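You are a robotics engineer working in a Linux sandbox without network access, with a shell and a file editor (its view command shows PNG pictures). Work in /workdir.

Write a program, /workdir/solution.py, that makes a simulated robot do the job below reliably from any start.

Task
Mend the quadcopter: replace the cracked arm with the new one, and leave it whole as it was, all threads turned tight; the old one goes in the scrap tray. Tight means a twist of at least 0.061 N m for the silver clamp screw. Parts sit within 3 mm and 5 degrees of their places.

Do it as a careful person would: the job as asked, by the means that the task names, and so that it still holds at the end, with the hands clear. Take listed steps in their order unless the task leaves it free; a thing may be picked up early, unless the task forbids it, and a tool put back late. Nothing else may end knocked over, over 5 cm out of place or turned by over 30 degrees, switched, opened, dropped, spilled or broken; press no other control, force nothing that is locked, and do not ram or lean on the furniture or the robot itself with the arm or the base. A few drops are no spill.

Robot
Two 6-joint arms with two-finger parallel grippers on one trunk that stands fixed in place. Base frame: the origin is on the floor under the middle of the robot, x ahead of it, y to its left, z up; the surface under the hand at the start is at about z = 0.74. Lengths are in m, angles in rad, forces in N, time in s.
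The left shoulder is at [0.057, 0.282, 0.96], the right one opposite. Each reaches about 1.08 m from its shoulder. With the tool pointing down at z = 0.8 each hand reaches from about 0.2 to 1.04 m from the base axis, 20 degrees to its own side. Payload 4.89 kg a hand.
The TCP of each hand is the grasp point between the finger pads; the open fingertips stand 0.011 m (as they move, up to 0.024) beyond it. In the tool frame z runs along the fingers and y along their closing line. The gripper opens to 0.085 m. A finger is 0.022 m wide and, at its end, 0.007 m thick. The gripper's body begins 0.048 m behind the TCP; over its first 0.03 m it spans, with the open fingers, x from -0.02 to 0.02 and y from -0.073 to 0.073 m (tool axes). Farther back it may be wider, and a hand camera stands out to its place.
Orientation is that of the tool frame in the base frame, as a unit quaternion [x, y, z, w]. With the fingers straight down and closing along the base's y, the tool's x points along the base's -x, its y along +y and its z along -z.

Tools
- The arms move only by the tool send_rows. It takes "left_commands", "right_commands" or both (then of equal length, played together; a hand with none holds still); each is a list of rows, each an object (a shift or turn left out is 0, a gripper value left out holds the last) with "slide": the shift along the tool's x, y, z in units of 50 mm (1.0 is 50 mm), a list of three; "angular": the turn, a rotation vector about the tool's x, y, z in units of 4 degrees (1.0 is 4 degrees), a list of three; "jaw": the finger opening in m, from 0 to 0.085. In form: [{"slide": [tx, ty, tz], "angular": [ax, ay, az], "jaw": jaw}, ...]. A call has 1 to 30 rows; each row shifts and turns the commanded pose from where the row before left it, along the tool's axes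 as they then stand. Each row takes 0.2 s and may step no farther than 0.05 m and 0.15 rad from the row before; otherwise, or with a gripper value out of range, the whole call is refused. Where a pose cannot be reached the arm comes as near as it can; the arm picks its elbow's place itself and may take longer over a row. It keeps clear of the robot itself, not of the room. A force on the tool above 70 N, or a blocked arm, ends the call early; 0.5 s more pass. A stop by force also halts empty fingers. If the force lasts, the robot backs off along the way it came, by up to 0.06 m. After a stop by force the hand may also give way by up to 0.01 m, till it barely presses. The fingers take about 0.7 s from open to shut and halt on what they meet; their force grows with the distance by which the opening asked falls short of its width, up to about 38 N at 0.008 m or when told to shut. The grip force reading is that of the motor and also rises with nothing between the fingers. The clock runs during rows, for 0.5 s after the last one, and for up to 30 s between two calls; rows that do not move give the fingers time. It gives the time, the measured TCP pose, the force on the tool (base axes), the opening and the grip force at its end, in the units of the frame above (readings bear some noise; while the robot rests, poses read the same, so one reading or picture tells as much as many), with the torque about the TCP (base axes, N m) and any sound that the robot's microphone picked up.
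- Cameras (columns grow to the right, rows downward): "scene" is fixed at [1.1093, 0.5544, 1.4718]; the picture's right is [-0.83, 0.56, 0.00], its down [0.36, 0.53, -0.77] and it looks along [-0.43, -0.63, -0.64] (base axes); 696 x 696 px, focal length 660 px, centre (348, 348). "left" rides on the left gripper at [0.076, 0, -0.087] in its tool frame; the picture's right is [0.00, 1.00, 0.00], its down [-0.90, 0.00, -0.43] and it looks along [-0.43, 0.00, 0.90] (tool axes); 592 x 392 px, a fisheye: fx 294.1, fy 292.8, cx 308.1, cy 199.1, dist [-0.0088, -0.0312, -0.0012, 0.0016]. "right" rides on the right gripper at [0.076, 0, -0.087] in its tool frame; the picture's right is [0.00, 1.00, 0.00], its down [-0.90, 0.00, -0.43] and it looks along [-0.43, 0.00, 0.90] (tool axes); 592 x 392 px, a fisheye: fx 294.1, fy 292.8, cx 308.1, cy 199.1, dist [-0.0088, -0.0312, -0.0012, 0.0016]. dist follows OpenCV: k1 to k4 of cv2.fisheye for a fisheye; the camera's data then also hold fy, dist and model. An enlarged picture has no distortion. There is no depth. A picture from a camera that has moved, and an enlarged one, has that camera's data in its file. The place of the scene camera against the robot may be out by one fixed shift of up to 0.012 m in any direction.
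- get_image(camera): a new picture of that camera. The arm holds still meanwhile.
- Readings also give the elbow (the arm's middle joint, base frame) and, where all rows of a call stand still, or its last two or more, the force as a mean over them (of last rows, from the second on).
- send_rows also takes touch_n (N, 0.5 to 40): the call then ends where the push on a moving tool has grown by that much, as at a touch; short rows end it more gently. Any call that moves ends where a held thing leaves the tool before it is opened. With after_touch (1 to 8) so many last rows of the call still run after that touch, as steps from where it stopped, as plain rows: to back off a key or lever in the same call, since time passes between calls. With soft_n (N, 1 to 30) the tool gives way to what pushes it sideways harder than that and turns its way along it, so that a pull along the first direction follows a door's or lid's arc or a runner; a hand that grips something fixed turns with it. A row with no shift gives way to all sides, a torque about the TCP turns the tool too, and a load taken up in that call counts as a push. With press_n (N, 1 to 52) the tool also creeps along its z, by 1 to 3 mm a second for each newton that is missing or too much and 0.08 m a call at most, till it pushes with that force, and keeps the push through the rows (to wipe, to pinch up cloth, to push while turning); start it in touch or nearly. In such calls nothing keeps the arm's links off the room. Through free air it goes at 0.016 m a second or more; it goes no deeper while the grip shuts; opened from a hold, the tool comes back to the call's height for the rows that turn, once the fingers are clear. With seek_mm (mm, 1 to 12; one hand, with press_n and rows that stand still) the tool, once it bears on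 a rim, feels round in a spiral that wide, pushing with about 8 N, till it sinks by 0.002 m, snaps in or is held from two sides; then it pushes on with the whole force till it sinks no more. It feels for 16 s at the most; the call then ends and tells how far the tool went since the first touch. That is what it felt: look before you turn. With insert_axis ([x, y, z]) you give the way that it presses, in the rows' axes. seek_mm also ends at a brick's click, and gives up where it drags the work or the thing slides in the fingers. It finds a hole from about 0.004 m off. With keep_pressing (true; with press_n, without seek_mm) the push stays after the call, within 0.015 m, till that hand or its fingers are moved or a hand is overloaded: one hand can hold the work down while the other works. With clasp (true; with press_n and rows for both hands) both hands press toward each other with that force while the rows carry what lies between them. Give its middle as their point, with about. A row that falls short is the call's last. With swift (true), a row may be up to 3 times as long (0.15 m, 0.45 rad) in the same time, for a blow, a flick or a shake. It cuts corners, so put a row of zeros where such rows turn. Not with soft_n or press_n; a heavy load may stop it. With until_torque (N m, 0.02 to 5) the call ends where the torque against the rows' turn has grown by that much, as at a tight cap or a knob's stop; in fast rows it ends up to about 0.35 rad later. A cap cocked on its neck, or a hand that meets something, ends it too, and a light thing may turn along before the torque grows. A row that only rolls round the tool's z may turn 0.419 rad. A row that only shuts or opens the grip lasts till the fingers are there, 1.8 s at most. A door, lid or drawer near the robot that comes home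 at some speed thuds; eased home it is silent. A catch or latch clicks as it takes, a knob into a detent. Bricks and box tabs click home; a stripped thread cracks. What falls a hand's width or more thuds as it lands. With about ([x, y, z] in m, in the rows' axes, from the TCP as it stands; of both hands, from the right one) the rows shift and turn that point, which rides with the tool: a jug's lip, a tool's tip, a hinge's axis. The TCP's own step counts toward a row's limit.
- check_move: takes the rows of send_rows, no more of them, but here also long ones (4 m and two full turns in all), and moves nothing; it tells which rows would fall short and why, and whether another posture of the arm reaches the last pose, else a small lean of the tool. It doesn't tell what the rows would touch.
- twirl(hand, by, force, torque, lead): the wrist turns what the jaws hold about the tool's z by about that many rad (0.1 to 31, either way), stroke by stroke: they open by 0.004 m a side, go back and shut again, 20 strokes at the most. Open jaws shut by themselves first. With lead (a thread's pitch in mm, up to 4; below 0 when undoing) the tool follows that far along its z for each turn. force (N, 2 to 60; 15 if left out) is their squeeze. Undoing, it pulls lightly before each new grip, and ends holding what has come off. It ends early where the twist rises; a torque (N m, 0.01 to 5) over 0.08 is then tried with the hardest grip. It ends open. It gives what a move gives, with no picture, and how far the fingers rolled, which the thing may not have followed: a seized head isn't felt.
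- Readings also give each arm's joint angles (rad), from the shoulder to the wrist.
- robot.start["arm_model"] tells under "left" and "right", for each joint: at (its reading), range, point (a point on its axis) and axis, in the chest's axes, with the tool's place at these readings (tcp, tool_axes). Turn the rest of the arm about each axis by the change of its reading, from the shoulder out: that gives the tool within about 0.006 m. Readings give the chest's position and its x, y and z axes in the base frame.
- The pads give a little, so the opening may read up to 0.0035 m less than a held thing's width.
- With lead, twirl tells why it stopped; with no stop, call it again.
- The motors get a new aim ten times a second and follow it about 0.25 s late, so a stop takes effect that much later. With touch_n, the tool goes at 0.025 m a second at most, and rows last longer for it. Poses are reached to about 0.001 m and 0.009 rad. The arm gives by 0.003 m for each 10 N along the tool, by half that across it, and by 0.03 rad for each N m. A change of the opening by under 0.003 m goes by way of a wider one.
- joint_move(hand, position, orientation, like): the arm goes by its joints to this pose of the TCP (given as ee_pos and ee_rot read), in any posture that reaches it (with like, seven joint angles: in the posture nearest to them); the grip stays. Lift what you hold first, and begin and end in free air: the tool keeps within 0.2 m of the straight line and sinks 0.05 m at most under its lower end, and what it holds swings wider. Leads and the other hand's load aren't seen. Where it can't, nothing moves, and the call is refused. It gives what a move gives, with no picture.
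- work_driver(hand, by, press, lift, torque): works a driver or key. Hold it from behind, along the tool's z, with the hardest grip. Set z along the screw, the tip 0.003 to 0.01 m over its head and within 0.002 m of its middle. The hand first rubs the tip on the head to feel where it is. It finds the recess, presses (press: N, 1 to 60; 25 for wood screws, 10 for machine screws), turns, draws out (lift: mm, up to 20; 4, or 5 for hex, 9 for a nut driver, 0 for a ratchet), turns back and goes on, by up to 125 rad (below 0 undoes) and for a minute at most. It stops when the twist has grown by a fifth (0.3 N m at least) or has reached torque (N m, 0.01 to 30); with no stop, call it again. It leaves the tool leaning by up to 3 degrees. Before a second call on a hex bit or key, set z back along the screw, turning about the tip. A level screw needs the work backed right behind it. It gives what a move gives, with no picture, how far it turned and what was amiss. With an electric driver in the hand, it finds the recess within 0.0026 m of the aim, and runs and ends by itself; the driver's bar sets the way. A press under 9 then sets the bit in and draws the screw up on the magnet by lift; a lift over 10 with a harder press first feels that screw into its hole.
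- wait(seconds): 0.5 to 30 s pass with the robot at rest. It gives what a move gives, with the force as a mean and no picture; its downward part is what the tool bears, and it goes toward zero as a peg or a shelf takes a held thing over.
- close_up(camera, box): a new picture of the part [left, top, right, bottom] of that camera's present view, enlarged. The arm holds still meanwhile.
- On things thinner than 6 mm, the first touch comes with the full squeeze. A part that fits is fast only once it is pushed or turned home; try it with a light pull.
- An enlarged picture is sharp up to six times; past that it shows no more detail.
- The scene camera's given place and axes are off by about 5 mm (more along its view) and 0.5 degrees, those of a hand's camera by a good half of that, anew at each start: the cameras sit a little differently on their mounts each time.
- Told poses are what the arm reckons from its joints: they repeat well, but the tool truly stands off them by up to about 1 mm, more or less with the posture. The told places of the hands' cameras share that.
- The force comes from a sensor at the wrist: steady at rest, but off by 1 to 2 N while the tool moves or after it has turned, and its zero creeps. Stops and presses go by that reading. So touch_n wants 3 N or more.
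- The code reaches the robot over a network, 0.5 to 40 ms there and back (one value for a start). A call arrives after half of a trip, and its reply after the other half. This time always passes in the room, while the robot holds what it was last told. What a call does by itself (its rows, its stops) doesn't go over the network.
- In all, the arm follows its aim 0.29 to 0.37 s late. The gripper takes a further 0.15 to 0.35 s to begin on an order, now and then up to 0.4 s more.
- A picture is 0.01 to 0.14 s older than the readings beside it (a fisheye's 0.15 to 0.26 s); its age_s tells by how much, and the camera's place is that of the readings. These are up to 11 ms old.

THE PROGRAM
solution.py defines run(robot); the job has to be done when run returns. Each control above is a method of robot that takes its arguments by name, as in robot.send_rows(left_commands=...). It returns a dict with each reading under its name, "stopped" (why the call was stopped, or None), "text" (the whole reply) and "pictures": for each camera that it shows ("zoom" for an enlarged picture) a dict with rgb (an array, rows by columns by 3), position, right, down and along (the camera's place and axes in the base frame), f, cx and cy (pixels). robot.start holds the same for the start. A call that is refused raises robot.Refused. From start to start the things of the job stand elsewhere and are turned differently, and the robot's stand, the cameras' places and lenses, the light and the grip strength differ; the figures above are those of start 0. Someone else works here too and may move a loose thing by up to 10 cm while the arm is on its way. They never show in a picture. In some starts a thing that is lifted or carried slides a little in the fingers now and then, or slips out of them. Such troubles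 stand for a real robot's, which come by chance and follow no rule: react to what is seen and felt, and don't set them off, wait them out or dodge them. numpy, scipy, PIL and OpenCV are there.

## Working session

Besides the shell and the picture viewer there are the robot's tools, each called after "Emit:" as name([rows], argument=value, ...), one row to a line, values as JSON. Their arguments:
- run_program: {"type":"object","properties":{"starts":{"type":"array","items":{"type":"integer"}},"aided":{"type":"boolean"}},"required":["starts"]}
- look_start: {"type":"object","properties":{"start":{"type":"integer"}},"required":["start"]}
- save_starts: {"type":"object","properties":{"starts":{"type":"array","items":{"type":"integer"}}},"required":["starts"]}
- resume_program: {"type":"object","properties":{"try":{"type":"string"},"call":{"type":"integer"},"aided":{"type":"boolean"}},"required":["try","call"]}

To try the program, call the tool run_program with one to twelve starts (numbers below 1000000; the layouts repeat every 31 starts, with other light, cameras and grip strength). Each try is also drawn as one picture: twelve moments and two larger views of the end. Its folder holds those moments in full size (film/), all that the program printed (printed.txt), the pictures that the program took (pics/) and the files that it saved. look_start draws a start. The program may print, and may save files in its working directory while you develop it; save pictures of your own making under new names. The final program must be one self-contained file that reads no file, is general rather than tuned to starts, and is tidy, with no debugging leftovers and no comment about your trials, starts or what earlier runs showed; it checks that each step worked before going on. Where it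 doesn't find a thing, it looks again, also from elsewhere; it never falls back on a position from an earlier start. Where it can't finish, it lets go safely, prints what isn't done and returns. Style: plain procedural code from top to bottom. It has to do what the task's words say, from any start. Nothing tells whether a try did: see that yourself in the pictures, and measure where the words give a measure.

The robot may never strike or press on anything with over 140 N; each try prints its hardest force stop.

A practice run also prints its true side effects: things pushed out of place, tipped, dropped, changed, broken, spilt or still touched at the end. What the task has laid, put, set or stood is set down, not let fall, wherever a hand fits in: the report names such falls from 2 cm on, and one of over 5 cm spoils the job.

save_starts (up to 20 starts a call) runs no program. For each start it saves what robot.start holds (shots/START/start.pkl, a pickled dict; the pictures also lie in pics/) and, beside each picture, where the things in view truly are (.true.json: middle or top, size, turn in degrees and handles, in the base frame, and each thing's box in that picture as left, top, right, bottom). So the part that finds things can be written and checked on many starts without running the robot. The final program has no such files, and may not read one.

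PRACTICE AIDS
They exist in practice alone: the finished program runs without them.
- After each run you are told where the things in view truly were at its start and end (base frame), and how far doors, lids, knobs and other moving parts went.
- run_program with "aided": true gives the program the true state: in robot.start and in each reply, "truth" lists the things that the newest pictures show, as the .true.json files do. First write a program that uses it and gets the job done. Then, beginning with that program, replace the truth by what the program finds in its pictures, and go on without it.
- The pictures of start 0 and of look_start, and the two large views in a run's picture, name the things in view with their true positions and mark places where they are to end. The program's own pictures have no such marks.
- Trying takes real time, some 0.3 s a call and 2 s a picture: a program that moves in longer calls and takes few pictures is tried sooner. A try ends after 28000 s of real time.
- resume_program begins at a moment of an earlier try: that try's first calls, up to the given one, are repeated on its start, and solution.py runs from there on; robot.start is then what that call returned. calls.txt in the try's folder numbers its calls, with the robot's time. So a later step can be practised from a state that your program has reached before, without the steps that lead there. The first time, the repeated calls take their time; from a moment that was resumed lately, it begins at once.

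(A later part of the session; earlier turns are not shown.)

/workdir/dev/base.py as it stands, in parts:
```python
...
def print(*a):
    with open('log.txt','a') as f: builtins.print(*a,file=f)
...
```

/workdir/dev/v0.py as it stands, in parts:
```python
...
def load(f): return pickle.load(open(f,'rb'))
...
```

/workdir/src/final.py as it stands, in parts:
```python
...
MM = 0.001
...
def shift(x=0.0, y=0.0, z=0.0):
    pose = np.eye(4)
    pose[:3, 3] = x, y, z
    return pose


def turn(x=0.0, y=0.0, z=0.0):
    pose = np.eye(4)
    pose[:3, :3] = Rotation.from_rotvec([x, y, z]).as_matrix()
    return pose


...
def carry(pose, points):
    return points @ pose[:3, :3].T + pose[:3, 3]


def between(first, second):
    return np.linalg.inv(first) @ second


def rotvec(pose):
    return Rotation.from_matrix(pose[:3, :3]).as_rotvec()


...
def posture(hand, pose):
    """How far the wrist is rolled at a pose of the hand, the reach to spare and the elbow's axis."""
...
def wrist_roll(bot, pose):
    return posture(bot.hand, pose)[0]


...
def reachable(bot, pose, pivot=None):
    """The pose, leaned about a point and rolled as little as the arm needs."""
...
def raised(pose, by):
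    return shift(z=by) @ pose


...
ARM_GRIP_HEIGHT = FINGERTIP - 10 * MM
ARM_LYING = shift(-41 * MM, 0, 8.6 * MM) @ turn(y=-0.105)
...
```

```bash
cd /workdir; cat src/c_job.py
```

```text
# ---------------------------------------------------------------- the quadcopter

HEAD_TOP = 16 * MM
PART_WIDTH = 16 * MM
PART_OPENING = 26 * MM


def stow_hand(bot, hand):
    working, bot.hand = bot.hand, hand
    move(bot, shift(0.35, 0.55 if hand == "left" else -0.55, bot.table + SURVEY_HEIGHT))
    bot.hand = working


def suits(hand, seat):
    roll, spare, _ = posture(hand, raised(seat, 0.06))
    return abs(roll) < WRIST_LIMIT and spare > 0.012


def calibrate_camera(bot):
    """Looks at the clamp from all round to learn how the camera sits on its mount."""
    views = []
    marks = spots([-21, 21], [10], 11)
    for roll, ahead, height in ((0, 0.02, 0.12), (0, 0, 0.06), (2.1, 0, 0.06), (-2.1, 0, 0.06), (-2.8, 0.07, 0.07)):
        move(bot, reachable(bot, rolled_to(bot, raised(bot.seat, height), roll) @ shift(ahead)), jaw=0.06)
        picture = zoom(bot, bot.seat, SCREWED_CLAMP, 0.02)
        guesses = [raised(bot.seat, z) for z in (-0.006, 0, 0.006)]
        pose, share = best_fit(picture, SCREWED_CLAMP, guesses, 0.014, 0.03, rise=0.01)
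        if share > 0.5:
            views.append((picture, project(picture, carry(pose, marks))))
    if len(views) < 4:
        return False

    def unpack(values):
        return (nudge(np.eye(4), values[:6] * np.repeat([0.003, 0.005], 3)),
                bot.seat @ shift(*values[6:9] * 0.01) @ turn(z=values[9] * 0.1))

    def errors(values):
        mount, seat = unpack(values)
        misses = [(project(dict(picture, pose=picture["pose"] @ mount), carry(seat, marks)) - pixels) / picture["f"]
                  for picture, pixels in views]
        return np.r_[np.ravel(misses) / 0.001, values]

    solution = least_squares(errors, np.zeros(10))
    if np.abs(solution.fun[:-10]).max() > 6:
        return False
    mount, bot.seat = unpack(solution.x)
    bot.mount = bot.mount @ mount
    return True


def feel_height(bot):
    """Touches a screw's head, since pictures alone mix up the height of the camera and of the work."""
    head = reachable(bot, bot.seat @ shift(SCREWS[0] * MM, 0, HEAD_TOP + FINGERTIP))
    move(bot, raised(head, 0.016), jaw=0.003)
    if not lower(bot, raised(head, -0.014)):
        return False
    error = hand_pose(bot)[2, 3] - head[2, 3]
    camera = hand_pose(bot) @ bot.camera
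    bot.mount = bot.mount @ between(camera, raised(camera, error))
    bot.seat = raised(bot.seat, error)
    bot.table = bot.seat[2, 3] - SEAT_HEIGHT
    rise(bot, 0.02)
    return True


def find_cracked_arm(bot):
    stow_hand(bot, "right")
    for _ in range(3):
        bot.seat = None
        bot.seat, _ = locate(bot, "quadcopter")
        if bot.hand == "left" and not suits("left", bot.seat) and suits("right", bot.seat):
            stow_hand(bot, "left")
            bot.hand, bot.mount = "right", np.eye(4)
        elif calibrate_camera(bot) and feel_height(bot):
            return
    raise RuntimeError("the clamp could not be measured")


def check_seat(bot, shape=RAILS):
    """Measures the seat anew, as the quadcopter has some play on its board."""
    seat, share = measure(bot, shape, bot.seat, 0.004, 0.04)
    if share < 0.5:
        move(bot, reachable(bot, bot.seat @ shift(0.09, 0, 0.09)), step=0.02)
        seat, share = measure(bot, shape, bot.seat, 0.02, 0.25, rise=0.002)
    if share < 0.5:
        raise RuntimeError("the quadcopter is no longer in its place")
    bot.seat = seat


def look_at_clamp(bot):
    travel_near(bot, reachable(bot, bot.seat @ shift(0.03, 0, 0.065)))
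    check_seat(bot, np.vstack([RAILS, CLAMP]))


def travel_near(bot, goal, jaw=None):
    """Goes straight to a pose close by, else over the top."""
    (move if distance(hand_pose(bot), goal) < 0.08 else travel)(bot, goal, jaw=jaw)


# ---------------------------------------------------------------- the screws

HEAD_WIDTH = 7.7 * MM
HEAD_OPENING = 13.5 * MM
STROKE = 5.7
LEAD = 0.8 * MM / (2 * np.pi)
TIGHT = 0.075


def straddle(bot, x):
    """Puts the open fingertips on either side of a screw's head. Gives that pose."""
    for _ in range(3):
        look_at_clamp(bot)
        head = rolled_to(bot, bot.seat @ shift(x * MM, 0, HEAD_TOP - 4 * MM + FINGERTIP), 0)
        arrive(bot, raised(head, 0.018), jaw=HEAD_OPENING)
        lower(bot, head)
        if hand_pose(bot)[2, 3] - head[2, 3] < 2 * MM:
            return head
        rise(bot, 0.02)
    raise RuntimeError("the fingers do not get round a screw's head")


def stroke(bot, head, start, angle, pace=0.41, **options):
    """Takes the head with the wrist rolled to start and turns it, following its thread."""
    send(bot, [{"jaw": HEAD_OPENING}] + roll_rows(start - wrist_roll(bot, hand_pose(bot))))
    climb = LEAD * angle
    rows = line_rows(hand_pose(bot), raised(head, max(0, -climb)) @ turn(z=start)) + [{"jaw": 0.0}]
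    if options:
        send(bot, rows)
        rows = []
    half = roll_rows(angle / 2, pace)
    follow = line_rows(head, raised(head, climb))
    return send(bot, rows + (half + follow if angle > 0 else follow + half) + half, **options)


def leave_screw(bot):
    set_jaw(bot, HEAD_OPENING)
    rise(bot, 0.02)


def undo_screw(bot, x, strokes):
    head = straddle(bot, x)
    for _ in range(strokes + 4):
        stroke(bot, head, -STROKE / 2, STROKE)
        if grips(bot, HEAD_WIDTH):
            strokes -= 1
            head = raised(head, 0.3 * MM)
            if strokes <= 0 and lifts_freely(bot, 4 * MM, 1.8):
                rise(bot, -3 * MM)
                leave_screw(bot)
                return
    raise RuntimeError("a screw does not come free")


def feels_tight(bot, head):
    """Tries the twist in short strokes, allowing for how the sensor drifts as the wrist rolls."""
    idle = []
    for angle in (-0.8, 0.7):
        send(bot, [{"jaw": HEAD_OPENING}] + roll_rows(angle - wrist_roll(bot, hand_pose(bot))))
        idle.append(reading(bot, "ft_torque")[2])
    drift = (idle[0] - idle[1]) / 1.5
    limit = float(TIGHT + max(0.6 * drift, 0.1 * drift))
    return any(stroke(bot, head, start, -0.7, 0.09, until_torque=limit) and grips(bot, HEAD_WIDTH)
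               for start in (0.7, 0.35, 0.0))


def drive_screw(bot, x, strokes):
    """Turns a screw in until the fingertips slip on its head. Tells whether it then feels tight."""
    head = straddle(bot, x)
    for _ in range(strokes):
        stroke(bot, head, STROKE / 2, -STROKE)
    tight = feels_tight(bot, head)
    leave_screw(bot)
    return tight


def head_is_down(bot, x):
    """Looks at a head from the side, where one that stood high would seem to be off its hole."""
    move(bot, raised(hand_pose(bot), 0.008), jaw=0.06, step=0.001)
    picture = zoom(bot, bot.seat, CLAMP)
    clamp, _ = fit(picture, CLAMP, bot.seat, 0.004, 0.04)
    head, share = fit(picture, HEADS[x], clamp, 0.004, 0)
    return share > 0.4 and distance(head, clamp) < 1 * MM


def undo_screws(bot, strokes=5):
    for x in SCREWS:
        undo_screw(bot, x, strokes)


def tighten_screws(bot):
    tight = [any(drive_screw(bot, x, strokes) and head_is_down(bot, x) for strokes in (6, 3, 3)) for x in SCREWS[::-1]]
    if not all(tight):
        raise RuntimeError(f"{tight.count(False)} of the screws did not prove tight")


# ---------------------------------------------------------------- the clamp

CLAMP_GRIP = shift(z=4 * MM + FINGERTIP)


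def in_hand(bot, shape, held, slants=(0.0,)):
    """Measures how a held part sits in the hand; None if it isn't there."""
    if not grips(bot, PART_WIDTH):
        return None
    hand = hand_pose(bot)
    picture = zoom(bot, hand @ held, shape)
    pads = hand @ shift(z=4 * MM - FINGERTIP)
    guesses = [pads @ turn(y=slant) @ between(pads, hand @ held) for slant in slants]
    pose, share = best_fit(picture, shape, guesses, 0.008, 0.02, rise=0.002, pitch=0.05)
    return between(hand, pose) if share > 0.5 else None


def grip_clamp(bot, clamp):
    grip = reachable(bot, clamp @ CLAMP_GRIP)
    arrive(bot, raised(grip, 0.03), jaw=PART_WIDTH + 5 * MM)
    lower(bot, grip)
    set_jaw(bot, 0.0)
    return grips(bot, PART_WIDTH)


def release(bot, by=0.04):
    if holds(bot):
        bot.near = hand_pose(bot)
    set_jaw(bot, float(reading(bot, "width")) + 0.01)
    rise(bot, by)


def carry_clamp(bot, place):
    """Carries the clamp to over a place, just high enough for its screws. Tells whether it is still held."""
    height = (raised(bot.seat, 0.025) @ CLAMP_GRIP)[2, 3]
    for pose, step in ((hand_pose(bot), 0.006), (reachable(bot, place @ CLAMP_GRIP), 0.018)):
        if holds(bot):
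            move(bot, at_height(pose, height), step=step)
    bot.near = hand_pose(bot)
    return holds(bot)


def park_clamp(bot):
    if carry_clamp(bot, bot.spot):
        set_down(bot, reachable(bot, bot.spot @ CLAMP_GRIP))
    release(bot)


def find_clamp(bot, clamp):
    """Measures the clamp where it should be, else looks for it. Keeps its ends the same way round."""
    for enough in (0.6, 0.3, 0.3):
        travel_near(bot, reachable(bot, at_height(clamp @ shift(0.03), bot.table + 0.095)))
        guesses = [at_height(clamp, bot.table + z) for z in (BOARD_HEIGHT, SEAT_HEIGHT, SEAT_HEIGHT + 0.008)]
        seen, share = best_fit(zoom(bot, clamp, CLAMP), CLAMP, guesses, 0.01, 0.2, rise=0.003)
        if share > enough:
            return seen
        seen, _ = locate(bot, "clamp", clamp)
        clamp = seen if between(bot.seat, seen)[0, 0] > 0 else seen @ turn(z=np.pi)
    raise RuntimeError("the clamp does not stand upright")


def set_clamp_aside(bot):
    """Stands the clamp, with its screws in it, on the freer side of the arm."""
    move(bot, reachable(bot, bot.seat @ shift(0.04, 0, 0.1)))
    picture, room = snap(bot), spots(range(-30, 31, 10), [0, 10, 20, 30], 0)
    bot.spot = min((bot.seat @ shift(0, side, BOARD_HEIGHT - SEAT_HEIGHT) for side in (-0.07, 0.07)),
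                   key=lambda place: coverage(picture, "dark", carry(place, room)))
    look_at_clamp(bot)
    clamp = bot.seat
    for _ in range(5):
        if not grip_clamp(bot, clamp):
            release(bot)
        elif lifts_freely(bot, 8 * MM, 3.5):
            park_clamp(bot)
            clamp = bot.spot
        else:
            release(bot)
            undo_screws(bot, 1)
        clamp = find_clamp(bot, clamp)
        if distance(clamp, bot.seat) > 0.045:
            return
    raise RuntimeError("the clamp could not be set aside")


def put_clamp_back(bot):
    clamp = bot.spot
    for _ in range(6):
        clamp = find_clamp(bot, clamp)
        if grip_clamp(bot, clamp) and carry_clamp(bot, bot.seat):
            held = in_hand(bot, CLAMP, np.linalg.inv(CLAMP_GRIP))
            if held is None:
                park_clamp(bot)
                continue
            lower_onto_pin(bot, held, 0.016)
            clamp = bot.seat
        release(bot)
        travel_near(bot, reachable(bot, bot.seat @ shift(0.03, 0, 0.065)))
        check_seat(bot)
        if is_seated(bot, CLAMP):
            return
    raise RuntimeError("the clamp does not sit on the arm")


def lower_onto_pin(bot, held, height):
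    """Lowers a held part onto the seat, feeling round a little if it catches. Gives the gap that is left."""
    home = bot.seat @ np.linalg.inv(held)
    for x, y in ((0, 0), (0.6, 0), (-0.6, 0), (0, 0.6), (0, -0.6), (0, 0)):
        aim = home @ shift(x * MM, y * MM)
        arrive(bot, raised(aim, height), step=0.008)
        lower(bot, raised(aim, -0.004), force=5)
        gap = hand_pose(bot)[2, 3] - home[2, 3]
        if gap < 2 * MM or not grips(bot, PART_WIDTH):
            break
    return gap


def is_seated(bot, shape):
    pose, share = measure(bot, shape, bot.seat, 0.004, 0.1, rise=0.003, pitch=0.01)
    off = between(bot.seat, pose)
    return share > 0.5 and np.linalg.norm(off[:3, 3]) < 1.5 * MM and np.linalg.norm(rotvec(off)) < 0.06


# ---------------------------------------------------------------- the arms

ARM_GRIP_HEIGHT = FINGERTIP - 10 * MM
ARM_LYING = shift(-41 * MM, 0, 8.6 * MM) @ turn(y=-0.105)
MOTOR_WIDTH = 28 * MM
MOTOR_OPENING = 42 * MM
CARRY_HEIGHT = 0.078


def front(bot):
    """The free place on the table in front of the seat."""
    return rolled_to(bot, bot.seat @ shift(0.2, 0, -SEAT_HEIGHT), 0)


def arm_grips(bot, picture, arm, lie):
    """Poses and openings of the hand for a loose arm: across its plate where there is room, else at an end."""
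    def crowding(x):
        beside = carry(arm, spots(range(x - 12, x + 13, 4), [12, 16, 20], 0))
        wider = carry(arm, spots(range(x - 18, x + 19, 6), [20, 28, 36], 0))
        beside[:, 2], wider[:, 2] = bot.table + 0.012, bot.table + 0.03
        return (coverage(picture, "wood", beside) + coverage(picture, "green", beside)
                + coverage(picture, "red", wider) + abs(x - 45) / 1000)

    def across(x):
        return shift(x * MM, 0, ARM_GRIP_HEIGHT), 0.028 if lie.angle else 0.024

    first = min((36, 45, 51, 57), key=crowding)
    motor = shift(*carry(arm_rolled(lie.angle), np.array([0.09, 0, 0.014])) + (FINGERTIP - 0.008) * UP)
    motor = min(motor @ turn(z=np.pi / 2), motor @ turn(z=-np.pi / 2), key=lambda at: abs(wrist_roll(bot, arm @ at)))
    return [across(first), across(57 if first < 50 else 36), (motor, MOTOR_OPENING), across(-10)]


def look_at_arm(bot, arm, lie):
    travel(bot, reachable(bot, arm @ shift(0.08, 0, 0.1)), jaw=0.024)
    picture = zoom(bot, arm, lie.shape)
    return (picture, *fit(picture, lie.shape, arm, 0.01, 0.08, **lie.play))


def pick_arm(bot, arm, lie):
    """Picks up a loose arm. Gives how it sits in the hand, or None if the fingers did not get it."""
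    bot.near = arm
    picture, arm, share = look_at_arm(bot, arm, lie)
    if share * likeness(picture, lie.look, arm) < 0.02:
        return None
    for along, opening in arm_grips(bot, picture, arm, lie):
        move(bot, reachable(bot, arm @ along) @ shift(z=0.075), jaw=opening)
        move(bot, reachable(bot, arm @ along) @ shift(z=0.04), step=0.02, touch_n=8)
        arm, share = measure(bot, lie.shape, arm, 0.005, 0.04, **lie.play)
        if share < (0.15 if lie.angle else 0.35):
            break
        grip = reachable(bot, arm @ along)
        arrive(bot, grip @ shift(z=0.036))
        if lower(bot, grip):
            rise(bot, 0.5 * MM)
        if between(grip, hand_pose(bot))[2, 3] < 6 * MM:
            set_jaw(bot, 0.0)
            held = between(hand_pose(bot), arm)
            if holds(bot) and lifts_freely(bot, 8 * MM, 4.5):
                rise(bot, 0.02 if between(bot.seat, grip)[0, 3] > 0.03 else 0.07, step=0.006)
                return held
            release(bot)
            break
        move(bot, grip @ shift(z=0.075), step=0.02)
    return None


def carry_arm(bot, goal):
    """Carries the held arm low to over a pose, turning it in front of the quadcopter. Tells whether it is held."""
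    start = hand_pose(bot)
    height = max(start[2, 3], goal[2, 3], bot.table + CARRY_HEIGHT)
    ahead = np.r_[front(bot)[:2, 3], height]
    poses = [at_height(start, height), shift(*ahead - start[:3, 3]) @ start,
             shift(*ahead - goal[:3, 3]) @ goal, at_height(goal, height)]
    for pose in poses:
        if holds(bot):
            move(bot, reachable(bot, pose), step=0.03)
    return holds(bot)


def set_down(bot, pose):
    """Lowers what is held until it touches, at about that pose of the hand."""
    if not lower(bot, raised(pose, -0.02)) and holds(bot):
        raise RuntimeError("there is nothing to set the part down on")


def lift_cracked_arm(bot):
    along = shift(45 * MM, 0, ARM_GRIP_HEIGHT)
    for _ in range(3):
        travel_near(bot, raised(bot.seat @ along, 0.045))
        check_seat(bot)
        arrive(bot, raised(bot.seat @ along, 0.02), jaw=PART_OPENING)
        lower(bot, bot.seat @ along)
        set_jaw(bot, 0.0)
        if grips(bot, PART_WIDTH) and lifts_freely(bot, 8 * MM, 3.5) and lifts_freely(bot, 10 * MM, 3.5):
            return np.linalg.inv(along)
        release(bot)
    raise RuntimeError("the cracked arm does not come out")


def find_tray(bot, near):
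    tray, _ = locate(bot, "scrap tray", near)
    return min(tray, tray @ turn(z=np.pi), key=lambda pose: abs(wrist_roll(bot, pose)))


def tray_is_at(bot, tray):
    """Whether the tray shows just inside where its rim should be, as far as the hand does not hide that."""
    rim = carry(tray, TRAY[:, :3] - 0.009 * TRAY[:, 3:6])
    ahead = carry(np.linalg.inv(hand_pose(bot)), rim)[:, 0]
    return coverage(snap(bot), "red", rim[(ahead < 0) & (ahead > -0.06)]) > 0.7


def lay_in_tray(bot, tray, held):
    """Lays the held arm in the tray, and looks again for the tray if it seems to have been moved."""
    for high in (0.012, 0.04, 0.04, 0.04):
        down = reachable(bot, raised(tray, 4 * MM) @ ARM_LYING @ np.linalg.inv(held))
        if carry_arm(bot, down) and tray_is_at(bot, tray):
            set_down(bot, down)
            if hand_pose(bot)[2, 3] - down[2, 3] < high and tray_is_at(bot, tray):
                release(bot, 0.06)
        tray = find_tray(bot, tray)
        if not holds(bot):
            return tray
    raise RuntimeError("the tray is not under the hand")


def scrap_cracked_arm(bot):
    tray = find_tray(bot, None)
    held = lift_cracked_arm(bot)
    for _ in range(10):
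        tray = lay_in_tray(bot, tray, held) if holds(bot) else find_tray(bot, tray)
        arm, lie = locate(bot, "cracked arm", bot.near)
        if np.all(np.abs(carry(between(tray, arm), spots([-20, 90], [0], 0))[:, :2]) < [0.09, 0.045]):
            return
        held = pick_arm(bot, arm, lie)
    raise RuntimeError("the cracked arm does not lie in the tray")


def stand_arm_up(bot, arm, lie):
    """Takes an arm that lies on its side by the motor, with the hand aslant, and swings it onto its foot."""
    _, arm, share = look_at_arm(bot, arm, lie)
    if share < 0.3:
        return
    side = np.sign(lie.angle)
    on_motor = (shift(90 * MM, -4 * MM * side, 13 * MM) @ turn(x=-0.96 * side) @ turn(z=np.pi / 2 * side)
                @ shift(z=FINGERTIP))
    grip, down = arm @ arm_rolled(lie.angle) @ on_motor, front(bot) @ ARM_LYING @ on_motor
    move(bot, raised(grip @ shift(z=0.04), 0.05), jaw=MOTOR_OPENING)
    arrive(bot, grip @ shift(z=0.035))
    lower(bot, grip)
    set_jaw(bot, 0.0)
    if grips(bot, MOTOR_WIDTH):
        move(bot, raised(grip, 0.03), raised(down, 0.025), step=0.008)
        set_down(bot, down)
    release(bot, 0.06)


def seat_new_arm(bot, held):
    """Puts the held arm in the seat, if the fingers are clear of its root. Tells whether it sits there."""
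    held = shift(held[0, 3], 0, held[2, 3]) @ turn(y=rotvec(held)[1])
    waiting = reachable(bot, bot.seat @ shift(0.05, 0, 0.028) @ np.linalg.inv(held))
    if held[0, 3] > -0.033 or not carry_arm(bot, waiting):
        return False
    move(bot, waiting)
    held = in_hand(bot, ARM_ROOT, held, (0.0, -0.15, 0.15))
    if held is None or held[0, 3] > -0.033 or abs(rotvec(held)[1]) > 0.2:
        return False
    check_seat(bot)
    move(bot, raised(bot.seat, 0.022) @ np.linalg.inv(held), step=0.012)
    if lower_onto_pin(bot, held, 0.016) > 2 * MM:
        return False
    release(bot)
    check_seat(bot)
    return is_seated(bot, ARM)


def fit_new_arm(bot):
    bot.near = aside = front(bot) @ ARM_LYING
    for _ in range(12):
        arm, lie = locate(bot, "new arm", bot.near)
        if 0 < abs(lie.angle) < 2 and distance(arm, aside) < 0.05 and abs(wrist_roll(bot, arm)) < 0.5:
            stand_arm_up(bot, arm, lie)
            continue
        held = pick_arm(bot, arm, lie)
        if grips(bot, PART_WIDTH) and abs(lie.angle) < 1 and seat_new_arm(bot, held):
            return
        if holds(bot):
            upside_down = abs(lie.angle) > 2 and reading(bot, "width") > 0.012
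            down = aside @ turn(x=0.7 * upside_down) @ np.linalg.inv(held)
            if carry_arm(bot, down):
                set_down(bot, down)
                release(bot)
    raise RuntimeError("the new arm does not sit in its place")


# ---------------------------------------------------------------- the job

def let_go(bot):
    """Sets down whatever is held, opens the fingers and lifts the hand clear."""
    if holds(bot):
        lower(bot, at_height(hand_pose(bot), bot.table + FINGERTIP))
        set_jaw(bot, min(0.085, float(reading(bot, "width")) + 0.007))
    rise(bot, max(0.0, bot.table + 0.2 - hand_pose(bot)[2, 3]), step=0.03)


def run(robot):
    bot = SimpleNamespace(robot=robot, now=robot.start, hand="left", mount=np.eye(4), table=0.74, seat=None, near=None)
    steps = [("find the cracked arm", find_cracked_arm),
             ("undo the screws", undo_screws),
             ("take off the clamp", set_clamp_aside),
             ("lay the cracked arm in the tray", scrap_cracked_arm),
             ("fit the new arm", fit_new_arm),
             ("put the clamp back", put_clamp_back),
             ("tighten the screws", tighten_screws)]
    for index, (_, step) in enumerate(steps):
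        try:
            step(bot)
        except (RuntimeError, robot.Refused) as trouble:
            print(f"Stopped, as {trouble}. Not done: {', '.join(name for name, _ in steps[index:])}.")
            break
    else:
        print("The new arm is fitted, both screws are tight and the cracked arm lies in the tray.")
    try:
        let_go(bot)
    except (RuntimeError, robot.Refused) as trouble:
        print(f"The hand is not clear, as {trouble}.")
```

```bash
cd /workdir; cat dev/hook.py; echo ------; cat dev/exp3.py; echo ------; cat dev/ed.py; echo -----; cat dev/ev.sh; echo ----; cat dev/u.py; echo ----; cat dev/rep.py; ls runs | tail -15
```

```text
# ================= development hook (not part of the final program)
import pickle as _pk, sys as _sys, traceback as _tb
_S={'n':0,'truth':None,'k':0}
def _log(*a):
    with open('log.txt','a') as f: print(*a,file=f)
def _f(v,d=1): return '['+' '.join(f'{x:.{d}f}' for x in np.ravel(v))+']'
def _where():
    out=[];fr=_sys._getframe(2)
    while fr:
        n=fr.f_code.co_name
        if n=='run': break
        if n[0] not in '_<' and n not in('send','move'): out.append(n)
        fr=fr.f_back
    return '/'.join(out[::-1][-3:])
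def _true(t):
    T=shift(*t['centre'])@turn(z=np.radians(t['yaw'])); n=t['name']
    if 'clamp' in n: return T@shift(0,0,-0.0055)
    if 'quad' in n: return T@turn(z=-np.pi/4)@shift(0.069,0,-0.014)
    if 'arm' in n: return T@turn(y=-np.radians(t['tilt']))@shift(-0.041,0,-0.008)
    return T@shift(0,0,-0.015)
class _Robot:
    def __init__(s,r): s.r=r; s.start=r.start; s.Refused=r.Refused
    def __getattr__(s,name):
        def _call(**k):
            r=getattr(s.r,name)(**k); _S['n']+=1; h='right' if 'right_commands' in k else 'left'
            if 'left_ee_pos' in r:
                extra=[l[:75] for l in r['text'].split('\n') if not l.startswith(('left','right','chest','clock'))]
                _log(_S['n'],_where(),'t',r['clock'],'p',_f(np.array(r[h+'_ee_pos'])*1e3),'F',_f(r[h+'_ft_force']),'Tz',r[h+'_ft_torque'][2],'w',round(r[h+'_width']*1e3,1),'g',r[h+'_finger_force'],'j6',r[h+'_joint angles'][-1],{a:round(b,3) for a,b in k.items() if 'comm' not in a} or '',extra or '')
            else:
                for c,p in r['pictures'].items():
                    p['id']=_S['n']; p['truth']=r.get('truth'); p['where']=_where()
                    q={a:b for a,b in p.items() if a!='rgb'}; _pk.dump(q,open(f"k{_S['n']:03d}.pkl",'wb')); cv2.imwrite(f"k{_S['n']:03d}.png",p['rgb'][:,:,::-1])
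                tr=' '.join(f"{t['name'][:3]}{_f(np.array(t['centre'])*1e3,0)}/{t['yaw']:.0f}/{t['tilt']}" for t in r.get('truth') or [] if 'centre' in t and any(n in t['name'] for n in ('clamp','arm','quad','tray')))
                _log(_S['n'],_where(),'PIC',k['camera'],'TRUTH' if tr else '',tr)
            return r
        return _call
_fit0=fit
def _fit(picture,shape,guess,*a,**k):
    pose,share=_fit0(picture,shape,guess,*a,**k)
    name=next((n for n,v in globals().items() if v is shape),next((('ARM' if not w.angle else f'ARM{np.degrees(w.angle):.0f}') for n,v in WAYS.items() for w in v if w.shape is shape),'mixed' if len(shape)>40 else 'head'))
    d=between(guess,pose); s=f"   fit {name} share {share:.2f} moved {_f(d[:3,3]*1e3)} {_f(np.degrees(rotvec(d)))} at {_f(pose[:3,3]*1e3)}"
    want={'TRAY':'tray','CLAMP':'red arm clamp','ARM':' arm','ARM_ROOT':' arm'}.get(name,' arm' if name.startswith('ARM') else 'quadcopter')
    ts=[_true(t) for t in picture.get('truth') or [] if 'centre' in t and t['name'].endswith(want)]
    if ts:
        d=between(min(ts,key=lambda T:distance(T,pose)),pose); s+=f" ERR {_f(d[:3,3]*1e3)} {_f(np.degrees(rotvec(d)))}"
    _log(s); _S['k']+=1
    with open('fits.pkl','ab') as f: _pk.dump(dict(id=picture.get('id'),name=name,shape=shape,guess=guess,pose=pose,share=share,a=a,k=k,where=picture.get('where')),f)
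    return pose,share
fit=_fit
_search0=search
def _search(picture,look,*a,**k):
    T=_search0(picture,look,*a,**k); name=next((f'{n}{np.degrees(w.angle):.0f}' for n,v in WAYS.items() for i,w in enumerate(v) if w.look is look),'?')
    if T is not None and likeness(picture,look,T)>0.15: _log('   search',name,None if T is None else f"{_f(T[:3,3]*1e3,0)} yaw {np.degrees(np.arctan2(T[1,0],T[0,0])):.0f} like {likeness(picture,look,T):.2f}")
    return T
search=_search
def _spy(name):
    f0=globals()[name]
    def _w(bot,*a,**k):
        r=f0(bot,*a,**k)
        s=f"{_f(r[:3,3]*1e3)} {_f(np.degrees(rotvec(r)))}" if isinstance(r,np.ndarray) and r.shape==(4,4) else r
        _log('   =>',name,s,f"mount {_f(bot.mount[:3,3]*1e3)} {_f(np.degrees(rotvec(bot.mount)),2)} seat {_f(bot.seat[:3,3]*1e3)}" if name in('calibrate_camera','feel_height') else '')
        if name=='feel_height': _pk.dump(dict(mount=bot.mount,seat=bot.seat),open('cal.pkl','wb'))
        return r
    globals()[name]=_w
for _n in ('calibrate_camera','feel_height','lifts_freely','feels_tight','head_is_down','in_hand','lower_onto_pin','is_seated','tray_is_at','pick_arm'):
    if _n in globals(): _spy(_n)
_run0=run
def run(robot):
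    _run0(_Robot(robot))
------

# forced drops, development only
_D={'rng':None,'plan':None}
_move0=move
def _move(bot,*goals,**k):
    w=[];fr=_sys._getframe(1)
    while fr: w.append(fr.f_code.co_name); fr=fr.f_back
    if _D['rng'] is None:
        _D['rng']=r=np.random.default_rng(int(abs(bot.robot.start['left_ee_pos'][0])*1e5)+SEED); _D['plan']={'scrap_cracked_arm':r.choice([1,1,1,3,3]),'fit_new_arm':r.choice([0,1,3,3,5,5]),'set_clamp_aside':r.choice([0,1,99,99,99]),'put_clamp_back':r.choice([0,1,99,99,99])}
    for step in _D['plan']:
        if step in w and w[0] in('carry_arm','seat_new_arm','carry_clamp') and holds(bot):
            _D['plan'][step]-=1
            if _D['plan'][step]==-1:
                a=hand_pose(bot); f=_D['rng'].uniform(0.05,0.45) if (step=='scrap_cracked_arm' and distance(a,bot.seat)<0.1) else _D['rng'].uniform(0.55,1)
                if step=='put_clamp_back': f=_D['rng'].choice([0.3,1])
                _move0(bot,shift(*(goals[0][:3,3]-a[:3,3])*f)@a,**k); _log('   FORCED DROP',step,_f(between(bot.seat,hand_pose(bot))[:3,3]*1e3,0))
                send(bot,[{'jaw':0.026}]+2*REST); send(bot,[{'jaw':0.0}]); bot.near=hand_pose(bot)
    return _move0(bot,*goals,**k)
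move=_move
------
def sub(p,*pairs):
    s=open(p).read()
    for a,b in zip(pairs[::2],pairs[1::2]):
        assert s.count(a)==1,(p,a,s.count(a))
        s=s.replace(a,b)
    open(p,'w').write(s)
def cut(p,a,b,new):
    s=open(p).read(); i=s.index(a); j=s.index(b,i) if b else len(s)
    open(p,'w').write(s[:i]+new+s[j:])
A,B,C='src/a_vision.py','src/b_motion.py','src/c_job.py'
-----
#!/bin/sh
# ev.sh run from to : condensed events
awk -v a=${2:-0} -v b=${3:-9999} '/^[0-9]/{n=$1} n>=a&&n<=b{ if($0~/^   (=>|FORCED|fit ARM|fit CLAMP)/){sub(/ moved .* at /," at "); print n,$0} else if($2~/set_jaw$/){for(i=1;i<=NF;i++) if($i=="w") print n,$2,"w",$(i+1)} else if($0~/left the tool|thud/) print n,$2,"LOST/THUD"}' runs/$1/log.txt | tr -s ' ' | cut -c1-${W:-110}
----
import sys,pickle,glob,json,time,numpy as np,cv2
sys.path.insert(0,'/workdir/src')
from a_vision import *
from v0 import load,th,sheet,lab
np.set_printoptions(precision=2,suppress=True,linewidth=170)
def true_pose(t):
    T=shift(*t['centre'])@turn(z=np.radians(t['yaw']))
    n=t['name']
    if 'clamp' in n: return T@shift(0,0,-0.0055)
    if 'arm' in n: return T@turn(y=-np.radians(t['tilt']))@shift(-0.041,0,-0.008)
    if 'tray' in n: return T@shift(0,0,-0.015)
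    return T
def diff(A,B):
    d=between(A,B); return np.r_[d[:3,3]*1e3,np.degrees(rotvec(d))]
def draw(pic,shape,pose,im=None,col=(0,255,255)):
    im=np.ascontiguousarray(pic['rgb']).copy() if im is None else im
    pts,n,s=outline(pic,shape,pose)
    for q in project(pic,carry(pose,pts)):
        if np.abs(q).max()<3000: cv2.circle(im,(int(round(q[0]*16)),int(round(q[1]*16))),16,col,-1,cv2.LINE_AA,4)
    return im
def kpic(d,n,cal=True):
    import os
    p=load(f'runs/{d}/k{n:03d}.pkl'); p['rgb']=np.ascontiguousarray(cv2.imread(f'runs/{d}/k{n:03d}.png')[:,:,::-1])
    m=None
    if cal and os.path.exists(f'runs/{d}/cal.pkl') and 'find_cracked' not in p['where'] and 'calibrate' not in p['where'] and n>12 and p['rgb'].shape[0]<690: m=load(f'runs/{d}/cal.pkl')['mount']
    return develop(p,m)
def fits(d):
    out=[]
    with open(f'runs/{d}/fits.pkl','rb') as f:
        while True:
            try: out.append(pickle.load(f))
            except EOFError: return out
----
import pickle,glob,sys,re,numpy as np
for d in sorted(glob.glob(f'runs/{sys.argv[1]}_start*'),key=lambda s:int(s.split('start')[1])):
    hist=[]
    for f in sorted(glob.glob(d+'/k*.pkl')):
        p=pickle.load(open(f,'rb'))
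        t=[(t['centre'][2],t['yaw']) for t in p['truth'] or [] if 'screw' in t['name']]
        if len(t)==2: hist.append(t)
    out=[]
    for i in (0,1):
        h=[t[i] for t in hist]; up=[k for k,(z,y) in enumerate(h) if z>0.7685]
        if up and up[-1]<len(h)-1: out.append([int((h[up[-1]][1]-y+90)%360-90) for z,y in h[up[-1]+1:]][-1:])
    L=open(d+'/log.txt').read()
    g=max(float(x) for x in re.findall(r' g ([\d.]+)',L))
    ev=' '.join(f"{n}:{L.count('=> '+n+' '+v)}" for n,v in (('lifts_freely','False'),('feels_tight','False'),('head_is_down','False'),('in_hand','None'),('is_seated','False'),('tray_is_at','False'),('pick_arm','None'),('calibrate_camera','False'),('feel_height','False')) if '=> '+n+' '+v in L)
    print(d[5:],'grip',g,'past seat',out,ev,'LEFT' if 'left the tool' in L else '',open(d+'/printed.txt').read().strip()[:60])
015_start28
015_start29
015_start30
016_start12
016_start18
016_start23
016_start24
016_start25
016_start26
016_start27
016_start28
016_start29
016_start30
016_start6
016_start8
```

```bash
cd /workdir; cat dev/drops.py; ls runs/016* | head -30
```

```text
from u import *
S=[]
for d in sorted(glob.glob('runs/013_*/D.pkl'),key=lambda s:int(s.split('start')[1][:-6])):
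    for r in load(d): r['run']=d.split('/')[1]; S.append(r)
def grid(ims,cols,size,path='dev/t.png'):
    ims=[cv2.resize(i,(size,size),interpolation=cv2.INTER_AREA) for i in ims]
    for k,i in enumerate(ims): pass
    while len(ims)%cols: ims.append(ims[0]*0)
    cv2.imwrite(path,np.vstack([np.hstack(ims[i:i+cols]) for i in range(0,len(ims),cols)])[:,:,::-1])
def tag(im,s):
    im=np.ascontiguousarray(im).copy(); cv2.rectangle(im,(0,0),(26*len(s),44),(0,0,0),-1); cv2.putText(im,s,(2,36),0,1.3,(255,255,0),3); return im
if __name__=='__main__':
    print(len(S))
    grid([tag(kpic(r['run'],r['ids'][4])['rgb'][40:-40,40:-40],f"{k} t{r['t']['tilt']}") for k,r in enumerate(S)],9,215)
runs/016_start12:
cal.pkl
calls.txt
film
film.png
fits.pkl
k002.pkl
k002.png
k004.pkl
k004.png
k005.pkl
k005.png
k007.pkl
k007.png
k009.pkl
k009.png
k011.pkl
k011.png
k013.pkl
k013.png
k015.pkl
k015.png
k020.pkl
k020.png
k046.pkl
k046.png
k067.pkl
k067.png
k069.pkl
k069.png
```

```bash
cd /workdir; cat > dev/t_lean.py <<'E'
import sys,json,glob
sys.path.insert(0,'src')
from final import *
bot=SimpleNamespace(hand='left')
held=np.linalg.inv(shift(45*MM,0,ARM_GRIP_HEIGHT))
for s in range(31):
    f=glob.glob(f'shots/{s}/**/*scene*.true.json',recursive=True)[0]
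    T=json.load(open(f)); T=T if isinstance(T,list) else T.get('things',T)
    t=[t for t in T if 'tray' in t['name']][0]; q=[t for t in T if t['name'].endswith('red arm clamp')]
    tray=shift(*t['centre'][:2],0.74)@turn(z=np.radians(t['yaw']))
    tray=min(tray,tray@turn(z=np.pi),key=lambda p:abs(wrist_roll(bot,p)))
    w=raised(tray,4*MM)@ARM_LYING@np.linalg.inv(held); d=reachable(bot,w)
    pts=np.array([[-25,0,-6],[90,0,-18]])*MM
    print(s,np.round(tray[:2,3],3),'yaw',round(np.degrees(rotvec(tray)[2])),'lean',round(np.degrees(np.linalg.norm(rotvec(between(w,d))))),'ends z',np.round(carry(d@held,pts)[:,2]*1e3-740),'spare',round(posture('left',w)[1],3), 'seat',np.round(q[0]['centre'][:2],3) if q else None)
E
python dev/t_lean.py
```

```text
Traceback (most recent call last):
  File "/workdir/dev/t_lean.py", line 10, in <module>
    tray=shift(*t['centre'][:2],0.74)@turn(z=np.radians(t['yaw']))
                ~^^^^^^^^^^
KeyError: 'centre'
```

```bash
cd /workdir; f=$(find shots/0 -name '*scene*.true.json' | head -1); python -c "
import json,sys
for t in json.load(open('$f')): print(str(t)[:230])"
```

```text
time_s
things
```

```bash
cd /workdir; f=$(find shots/0 -name '*scene*.true.json' | head -1); python -c "
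import json,sys
for t in json.load(open('$f'))['things']: print(str(t)[:200])"; sed -i "s/if 'tray' in t\['name'\]\]/if 'tray' in t['name'] and 'centre' in t]/" dev/t_lean.py; python dev/t_lean.py
```

```text
{'name': 'new arm', 'centre': [0.625, 0.044, 0.761], 'size': [0.132, 0.028, 0.052], 'yaw': -56.0, 'tilt': 6, 'foot_top_z': [0.729, 0.794], 'box': [385, 389, 472, 438]}
{'name': 'red arm clamp', 'centre': [0.824, 0.054, 0.769], 'size': [0.042, 0.016, 0.011], 'yaw': 180.0, 'tilt': 0, 'foot_top_z': [0.764, 0.775], 'box': [304, 460, 336, 485]}
{'name': 'silver clamp screw', 'centre': [0.837, 0.054, 0.766], 'size': [0.008, 0.008, 0.027], 'yaw': -135.0, 'tilt': 0, 'foot_top_z': [0.753, 0.78], 'box': [308, 469, 314, 476]}
{'name': 'silver clamp screw', 'centre': [0.811, 0.054, 0.766], 'size': [0.008, 0.008, 0.027], 'yaw': -135.0, 'tilt': 0, 'foot_top_z': [0.753, 0.78], 'box': [325, 461, 331, 468]}
{'name': 'cracked arm', 'centre': [0.783, 0.054, 0.772], 'size': [0.132, 0.028, 0.052], 'yaw': 180.0, 'tilt': 0, 'foot_top_z': [0.746, 0.798], 'box': [301, 429, 386, 491]}
{'name': 'scrap tray', 'top': [0.725, -0.176, 0.744], 'size': [0.176, 0.092], 'yaw': -160.0}
{'name': 'scrap tray', 'centre': [0.725, -0.176, 0.755], 'size': [0.185, 0.1, 0.03], 'yaw': -160.0, 'tilt': 0, 'foot_top_z': [0.74, 0.77], 'box': [237, 317, 352, 409]}
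0 [ 0.725 -0.176] yaw 20 lean 0 ends z [4. 4.] spare 0.043 seat [0.824 0.054]
1 [ 0.805 -0.21 ] yaw -17 lean 10 ends z [-8. 12.] spare -0.03 seat [0.859 0.09 ]
2 [ 0.762 -0.162] yaw 44 lean 0 ends z [4. 4.] spare 0.016 seat [0.859 0.09 ]
3 [ 0.796 -0.206] yaw 50 lean 13 ends z [2. 5.] spare -0.042 seat [0.859 0.019]
4 [ 0.776 -0.145] yaw 41 lean 0 ends z [4. 4.] spare 0.017 seat [0.859 0.09 ]
5 [ 0.771 -0.216] yaw 29 lean 8 ends z [-0.  7.] spare -0.022 seat [0.859 0.019]
6 [ 0.777 -0.119] yaw 59 lean 0 ends z [4. 4.] spare 0.025 seat [0.895 0.125]
7 [ 0.76  -0.175] yaw 26 lean 0 ends z [4. 4.] spare 0.016 seat [0.824 0.054]
8 [ 0.793 -0.19 ] yaw 45 lean 9 ends z [2. 6.] spare -0.027 seat [0.824 0.054]
9 [ 0.767 -0.132] yaw -89 lean 0 ends z [4. 4.] spare 0.043 seat [0.644 0.071]
10 [ 0.784 -0.132] yaw -93 lean 0 ends z [4. 4.] spare 0.028 seat [0.644 0.071]
11 [ 0.734 -0.09 ] yaw -90 lean 0 ends z [4. 4.] spare 0.095 seat [0.594 0.121]
12 [ 0.779 -0.189] yaw 37 lean 6 ends z [2. 6.] spare -0.012 seat [0.824 0.054]
13 [ 0.731 -0.218] yaw 45 lean 3 ends z [3. 4.] spare -0.001 seat [0.789 0.019]
14 [ 0.827 -0.098] yaw 43 lean 2 ends z [3. 5.] spare 0.004 seat [0.895 0.125]
15 [ 0.789 -0.179] yaw 48 lean 7 ends z [3. 5.] spare -0.018 seat [0.859 0.09 ]
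16 [ 0.762 -0.191] yaw 32 lean 3 ends z [3. 5.] spare 0.001 seat [0.824 0.054]
17 [ 0.844 -0.123] yaw 45 lean 9 ends z [1. 6.] spare -0.025 seat [0.895 0.125]
18 [ 0.796 -0.186] yaw -112 lean 8 ends z [3. 5.] spare -0.022 seat [0.859 0.09 ]
19 [ 0.748 -0.249] yaw 35 lean 10 ends z [0. 7.] spare -0.031 seat [ 0.824 -0.016]
20 [ 0.789 -0.219] yaw 45 lean 13 ends z [1. 6.] spare -0.044 seat [0.859 0.019]
21 [ 0.778 -0.162] yaw 35 lean 2 ends z [3. 5.] spare 0.007 seat [0.859 0.09 ]
22 [ 0.758 -0.134] yaw -101 lean 0 ends z [4. 4.] spare 0.045 seat [0.644 0.071]
23 [ 0.774 -0.173] yaw -120 lean 3 ends z [4. 4.] spare 0.0 seat [0.859 0.09 ]
24 [ 0.765 -0.205] yaw 46 lean 7 ends z [3. 5.] spare -0.017 seat [0.824 0.054]
25 [ 0.694 -0.225] yaw 37 lean 0 ends z [4. 4.] spare 0.024 seat [0.789 0.019]
26 [ 0.844 -0.123] yaw 45 lean 9 ends z [1. 6.] spare -0.025 seat [0.895 0.125]
27 [ 0.818 -0.162] yaw 45 lean 9 ends z [1. 6.] spare -0.028 seat [0.895 0.125]
28 [ 0.796 -0.154] yaw 38 lean 4 ends z [2. 5.] spare -0.003 seat [0.859 0.09 ]
29 [ 0.731 -0.22 ] yaw 48 lean 4 ends z [4. 4.] spare -0.003 seat [0.789 0.019]
30 [ 0.757 -0.17 ] yaw 52 lean 1 ends z [4. 4.] spare 0.011 seat [0.859 0.09 ]
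```

```bash
cd /workdir; cat > dev/t_lay.py <<'E'
import sys,json,glob
sys.path.insert(0,'src')
from final import *
im=np.full((700,700,3),255,np.uint8)
for s in range(31):
    f=glob.glob(f'shots/{s}/**/*scene*.true.json',recursive=True)[0]
    T=json.load(open(f))['things']
    q=[t for t in T if t['name'].endswith('red arm clamp')][0]
    seat=shift(*q['centre'][:2],0.764)@turn(z=np.radians(q['yaw']))
    for t in T:
        if 'centre' not in t or 'screw' in t['name']: continue
        P=between(seat,shift(*t['centre'])@turn(z=np.radians(t['yaw']))); a,b=np.array(t['size'][:2])/2
        pts=carry(P,np.array([[a,b,0],[-a,b,0],[-a,-b,0],[a,-b,0]]))
        col={'new arm':(0,0,0),'scrap tray':(0,0,255),'cracked arm':(255,0,0)}.get(t['name'],(0,160,0))
        cv2.polylines(im,[np.int32(np.c_[pts[:,1]*1e3+300,pts[:,0]*1e3+300])],True,col,1)
    if s==0: print([t['name'] for t in T])
for k in range(-3,4):
    cv2.line(im,(300+100*k,0),(300+100*k,700),(220,220,220)); cv2.line(im,(0,300+100*k),(700,300+100*k),(220,220,220)); cv2.putText(im,f'v{100*k}',(302+100*k,690),0,0.4,(0,0,0)); cv2.putText(im,f'u{100*k}',(2,298+100*k),0,0.4,(0,0,0))
cv2.imwrite('dev/t.png',im)
E
python dev/t_lay.py
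```

```text
['new arm', 'red arm clamp', 'silver clamp screw', 'silver clamp screw', 'cracked arm', 'scrap tray', 'scrap tray']
```

View /workdir/dev/t.png

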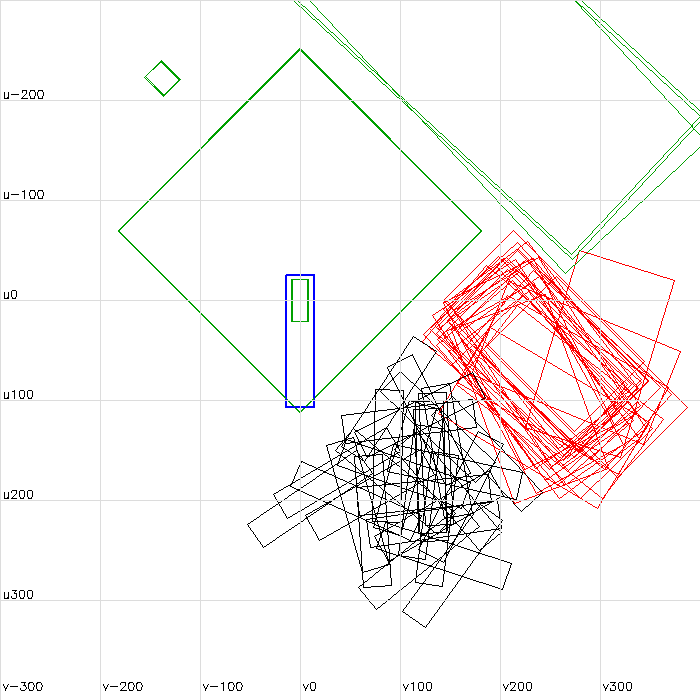

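```bash
cd /workdir; ls runs/016_start26 | grep -v '^k' ; cat runs/016_start26/printed.txt | tail -5; python - <<'E'
import pickle,glob,numpy as np,re
for d in sorted(glob.glob('runs/01[146]_*')):
    last={};ev=[]
    for f in sorted(glob.glob(d+'/k*.pkl')):
        p=pickle.load(open(f,'rb'))
        for t in p['truth'] or []:
            if 'centre' in t and any(n in t['name'] for n in('tray','quadc','new arm','board','block')):
                c=np.array(t['centre'])
                if t['name'] in last and np.linalg.norm(c-last[t['name']][0])>0.015 and not ('new arm' in t['name'] and last[t['name']][2]): ev.append(f"{t['name']} {np.linalg.norm(c-last[t['name']][0])*1e3:.0f}mm between {last[t['name']][1]}-{p['id']} {p['where']}")
                last[t['name']]=(c,p['id'],(t['name'] in last and last[t['name']][2]) or 'pick_arm' in p['where'])
    if ev: print(d,ev)
E
```

```text
cal.pkl
calls.txt
film
film.png
fits.pkl
log.txt
pics
printed.txt
solution.py
           ~~~~~~~~^^^^^^^^^^^^^^^^^^^^^^^^^^^^^^^^^^^^^^^^^^^^^^^^^^^^^^
  File "solution.py", line 211, in coverage
    return sample(picture["maps"][colour], pixels.reshape(-1, *pixels.shape[-2:])).mean(1).reshape(points.shape[:-2])
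                                           ~~~~~~~~~~~~~~^^^^^^^^^^^^^^^^^^^^^^^^
ValueError: cannot reshape array of size 0 into shape (0,2)
runs/014_start18 ['new arm 41mm between 82-100 locate/survey/snap']
runs/014_start20 ['new arm 93mm between 84-101 locate/survey/snap']
runs/016_start26 ['scrap tray 51mm between 126-139 lay_in_tray/tray_is_at/snap']
runs/016_start29 ['new arm 44mm between 92-110 locate/survey/snap']
```

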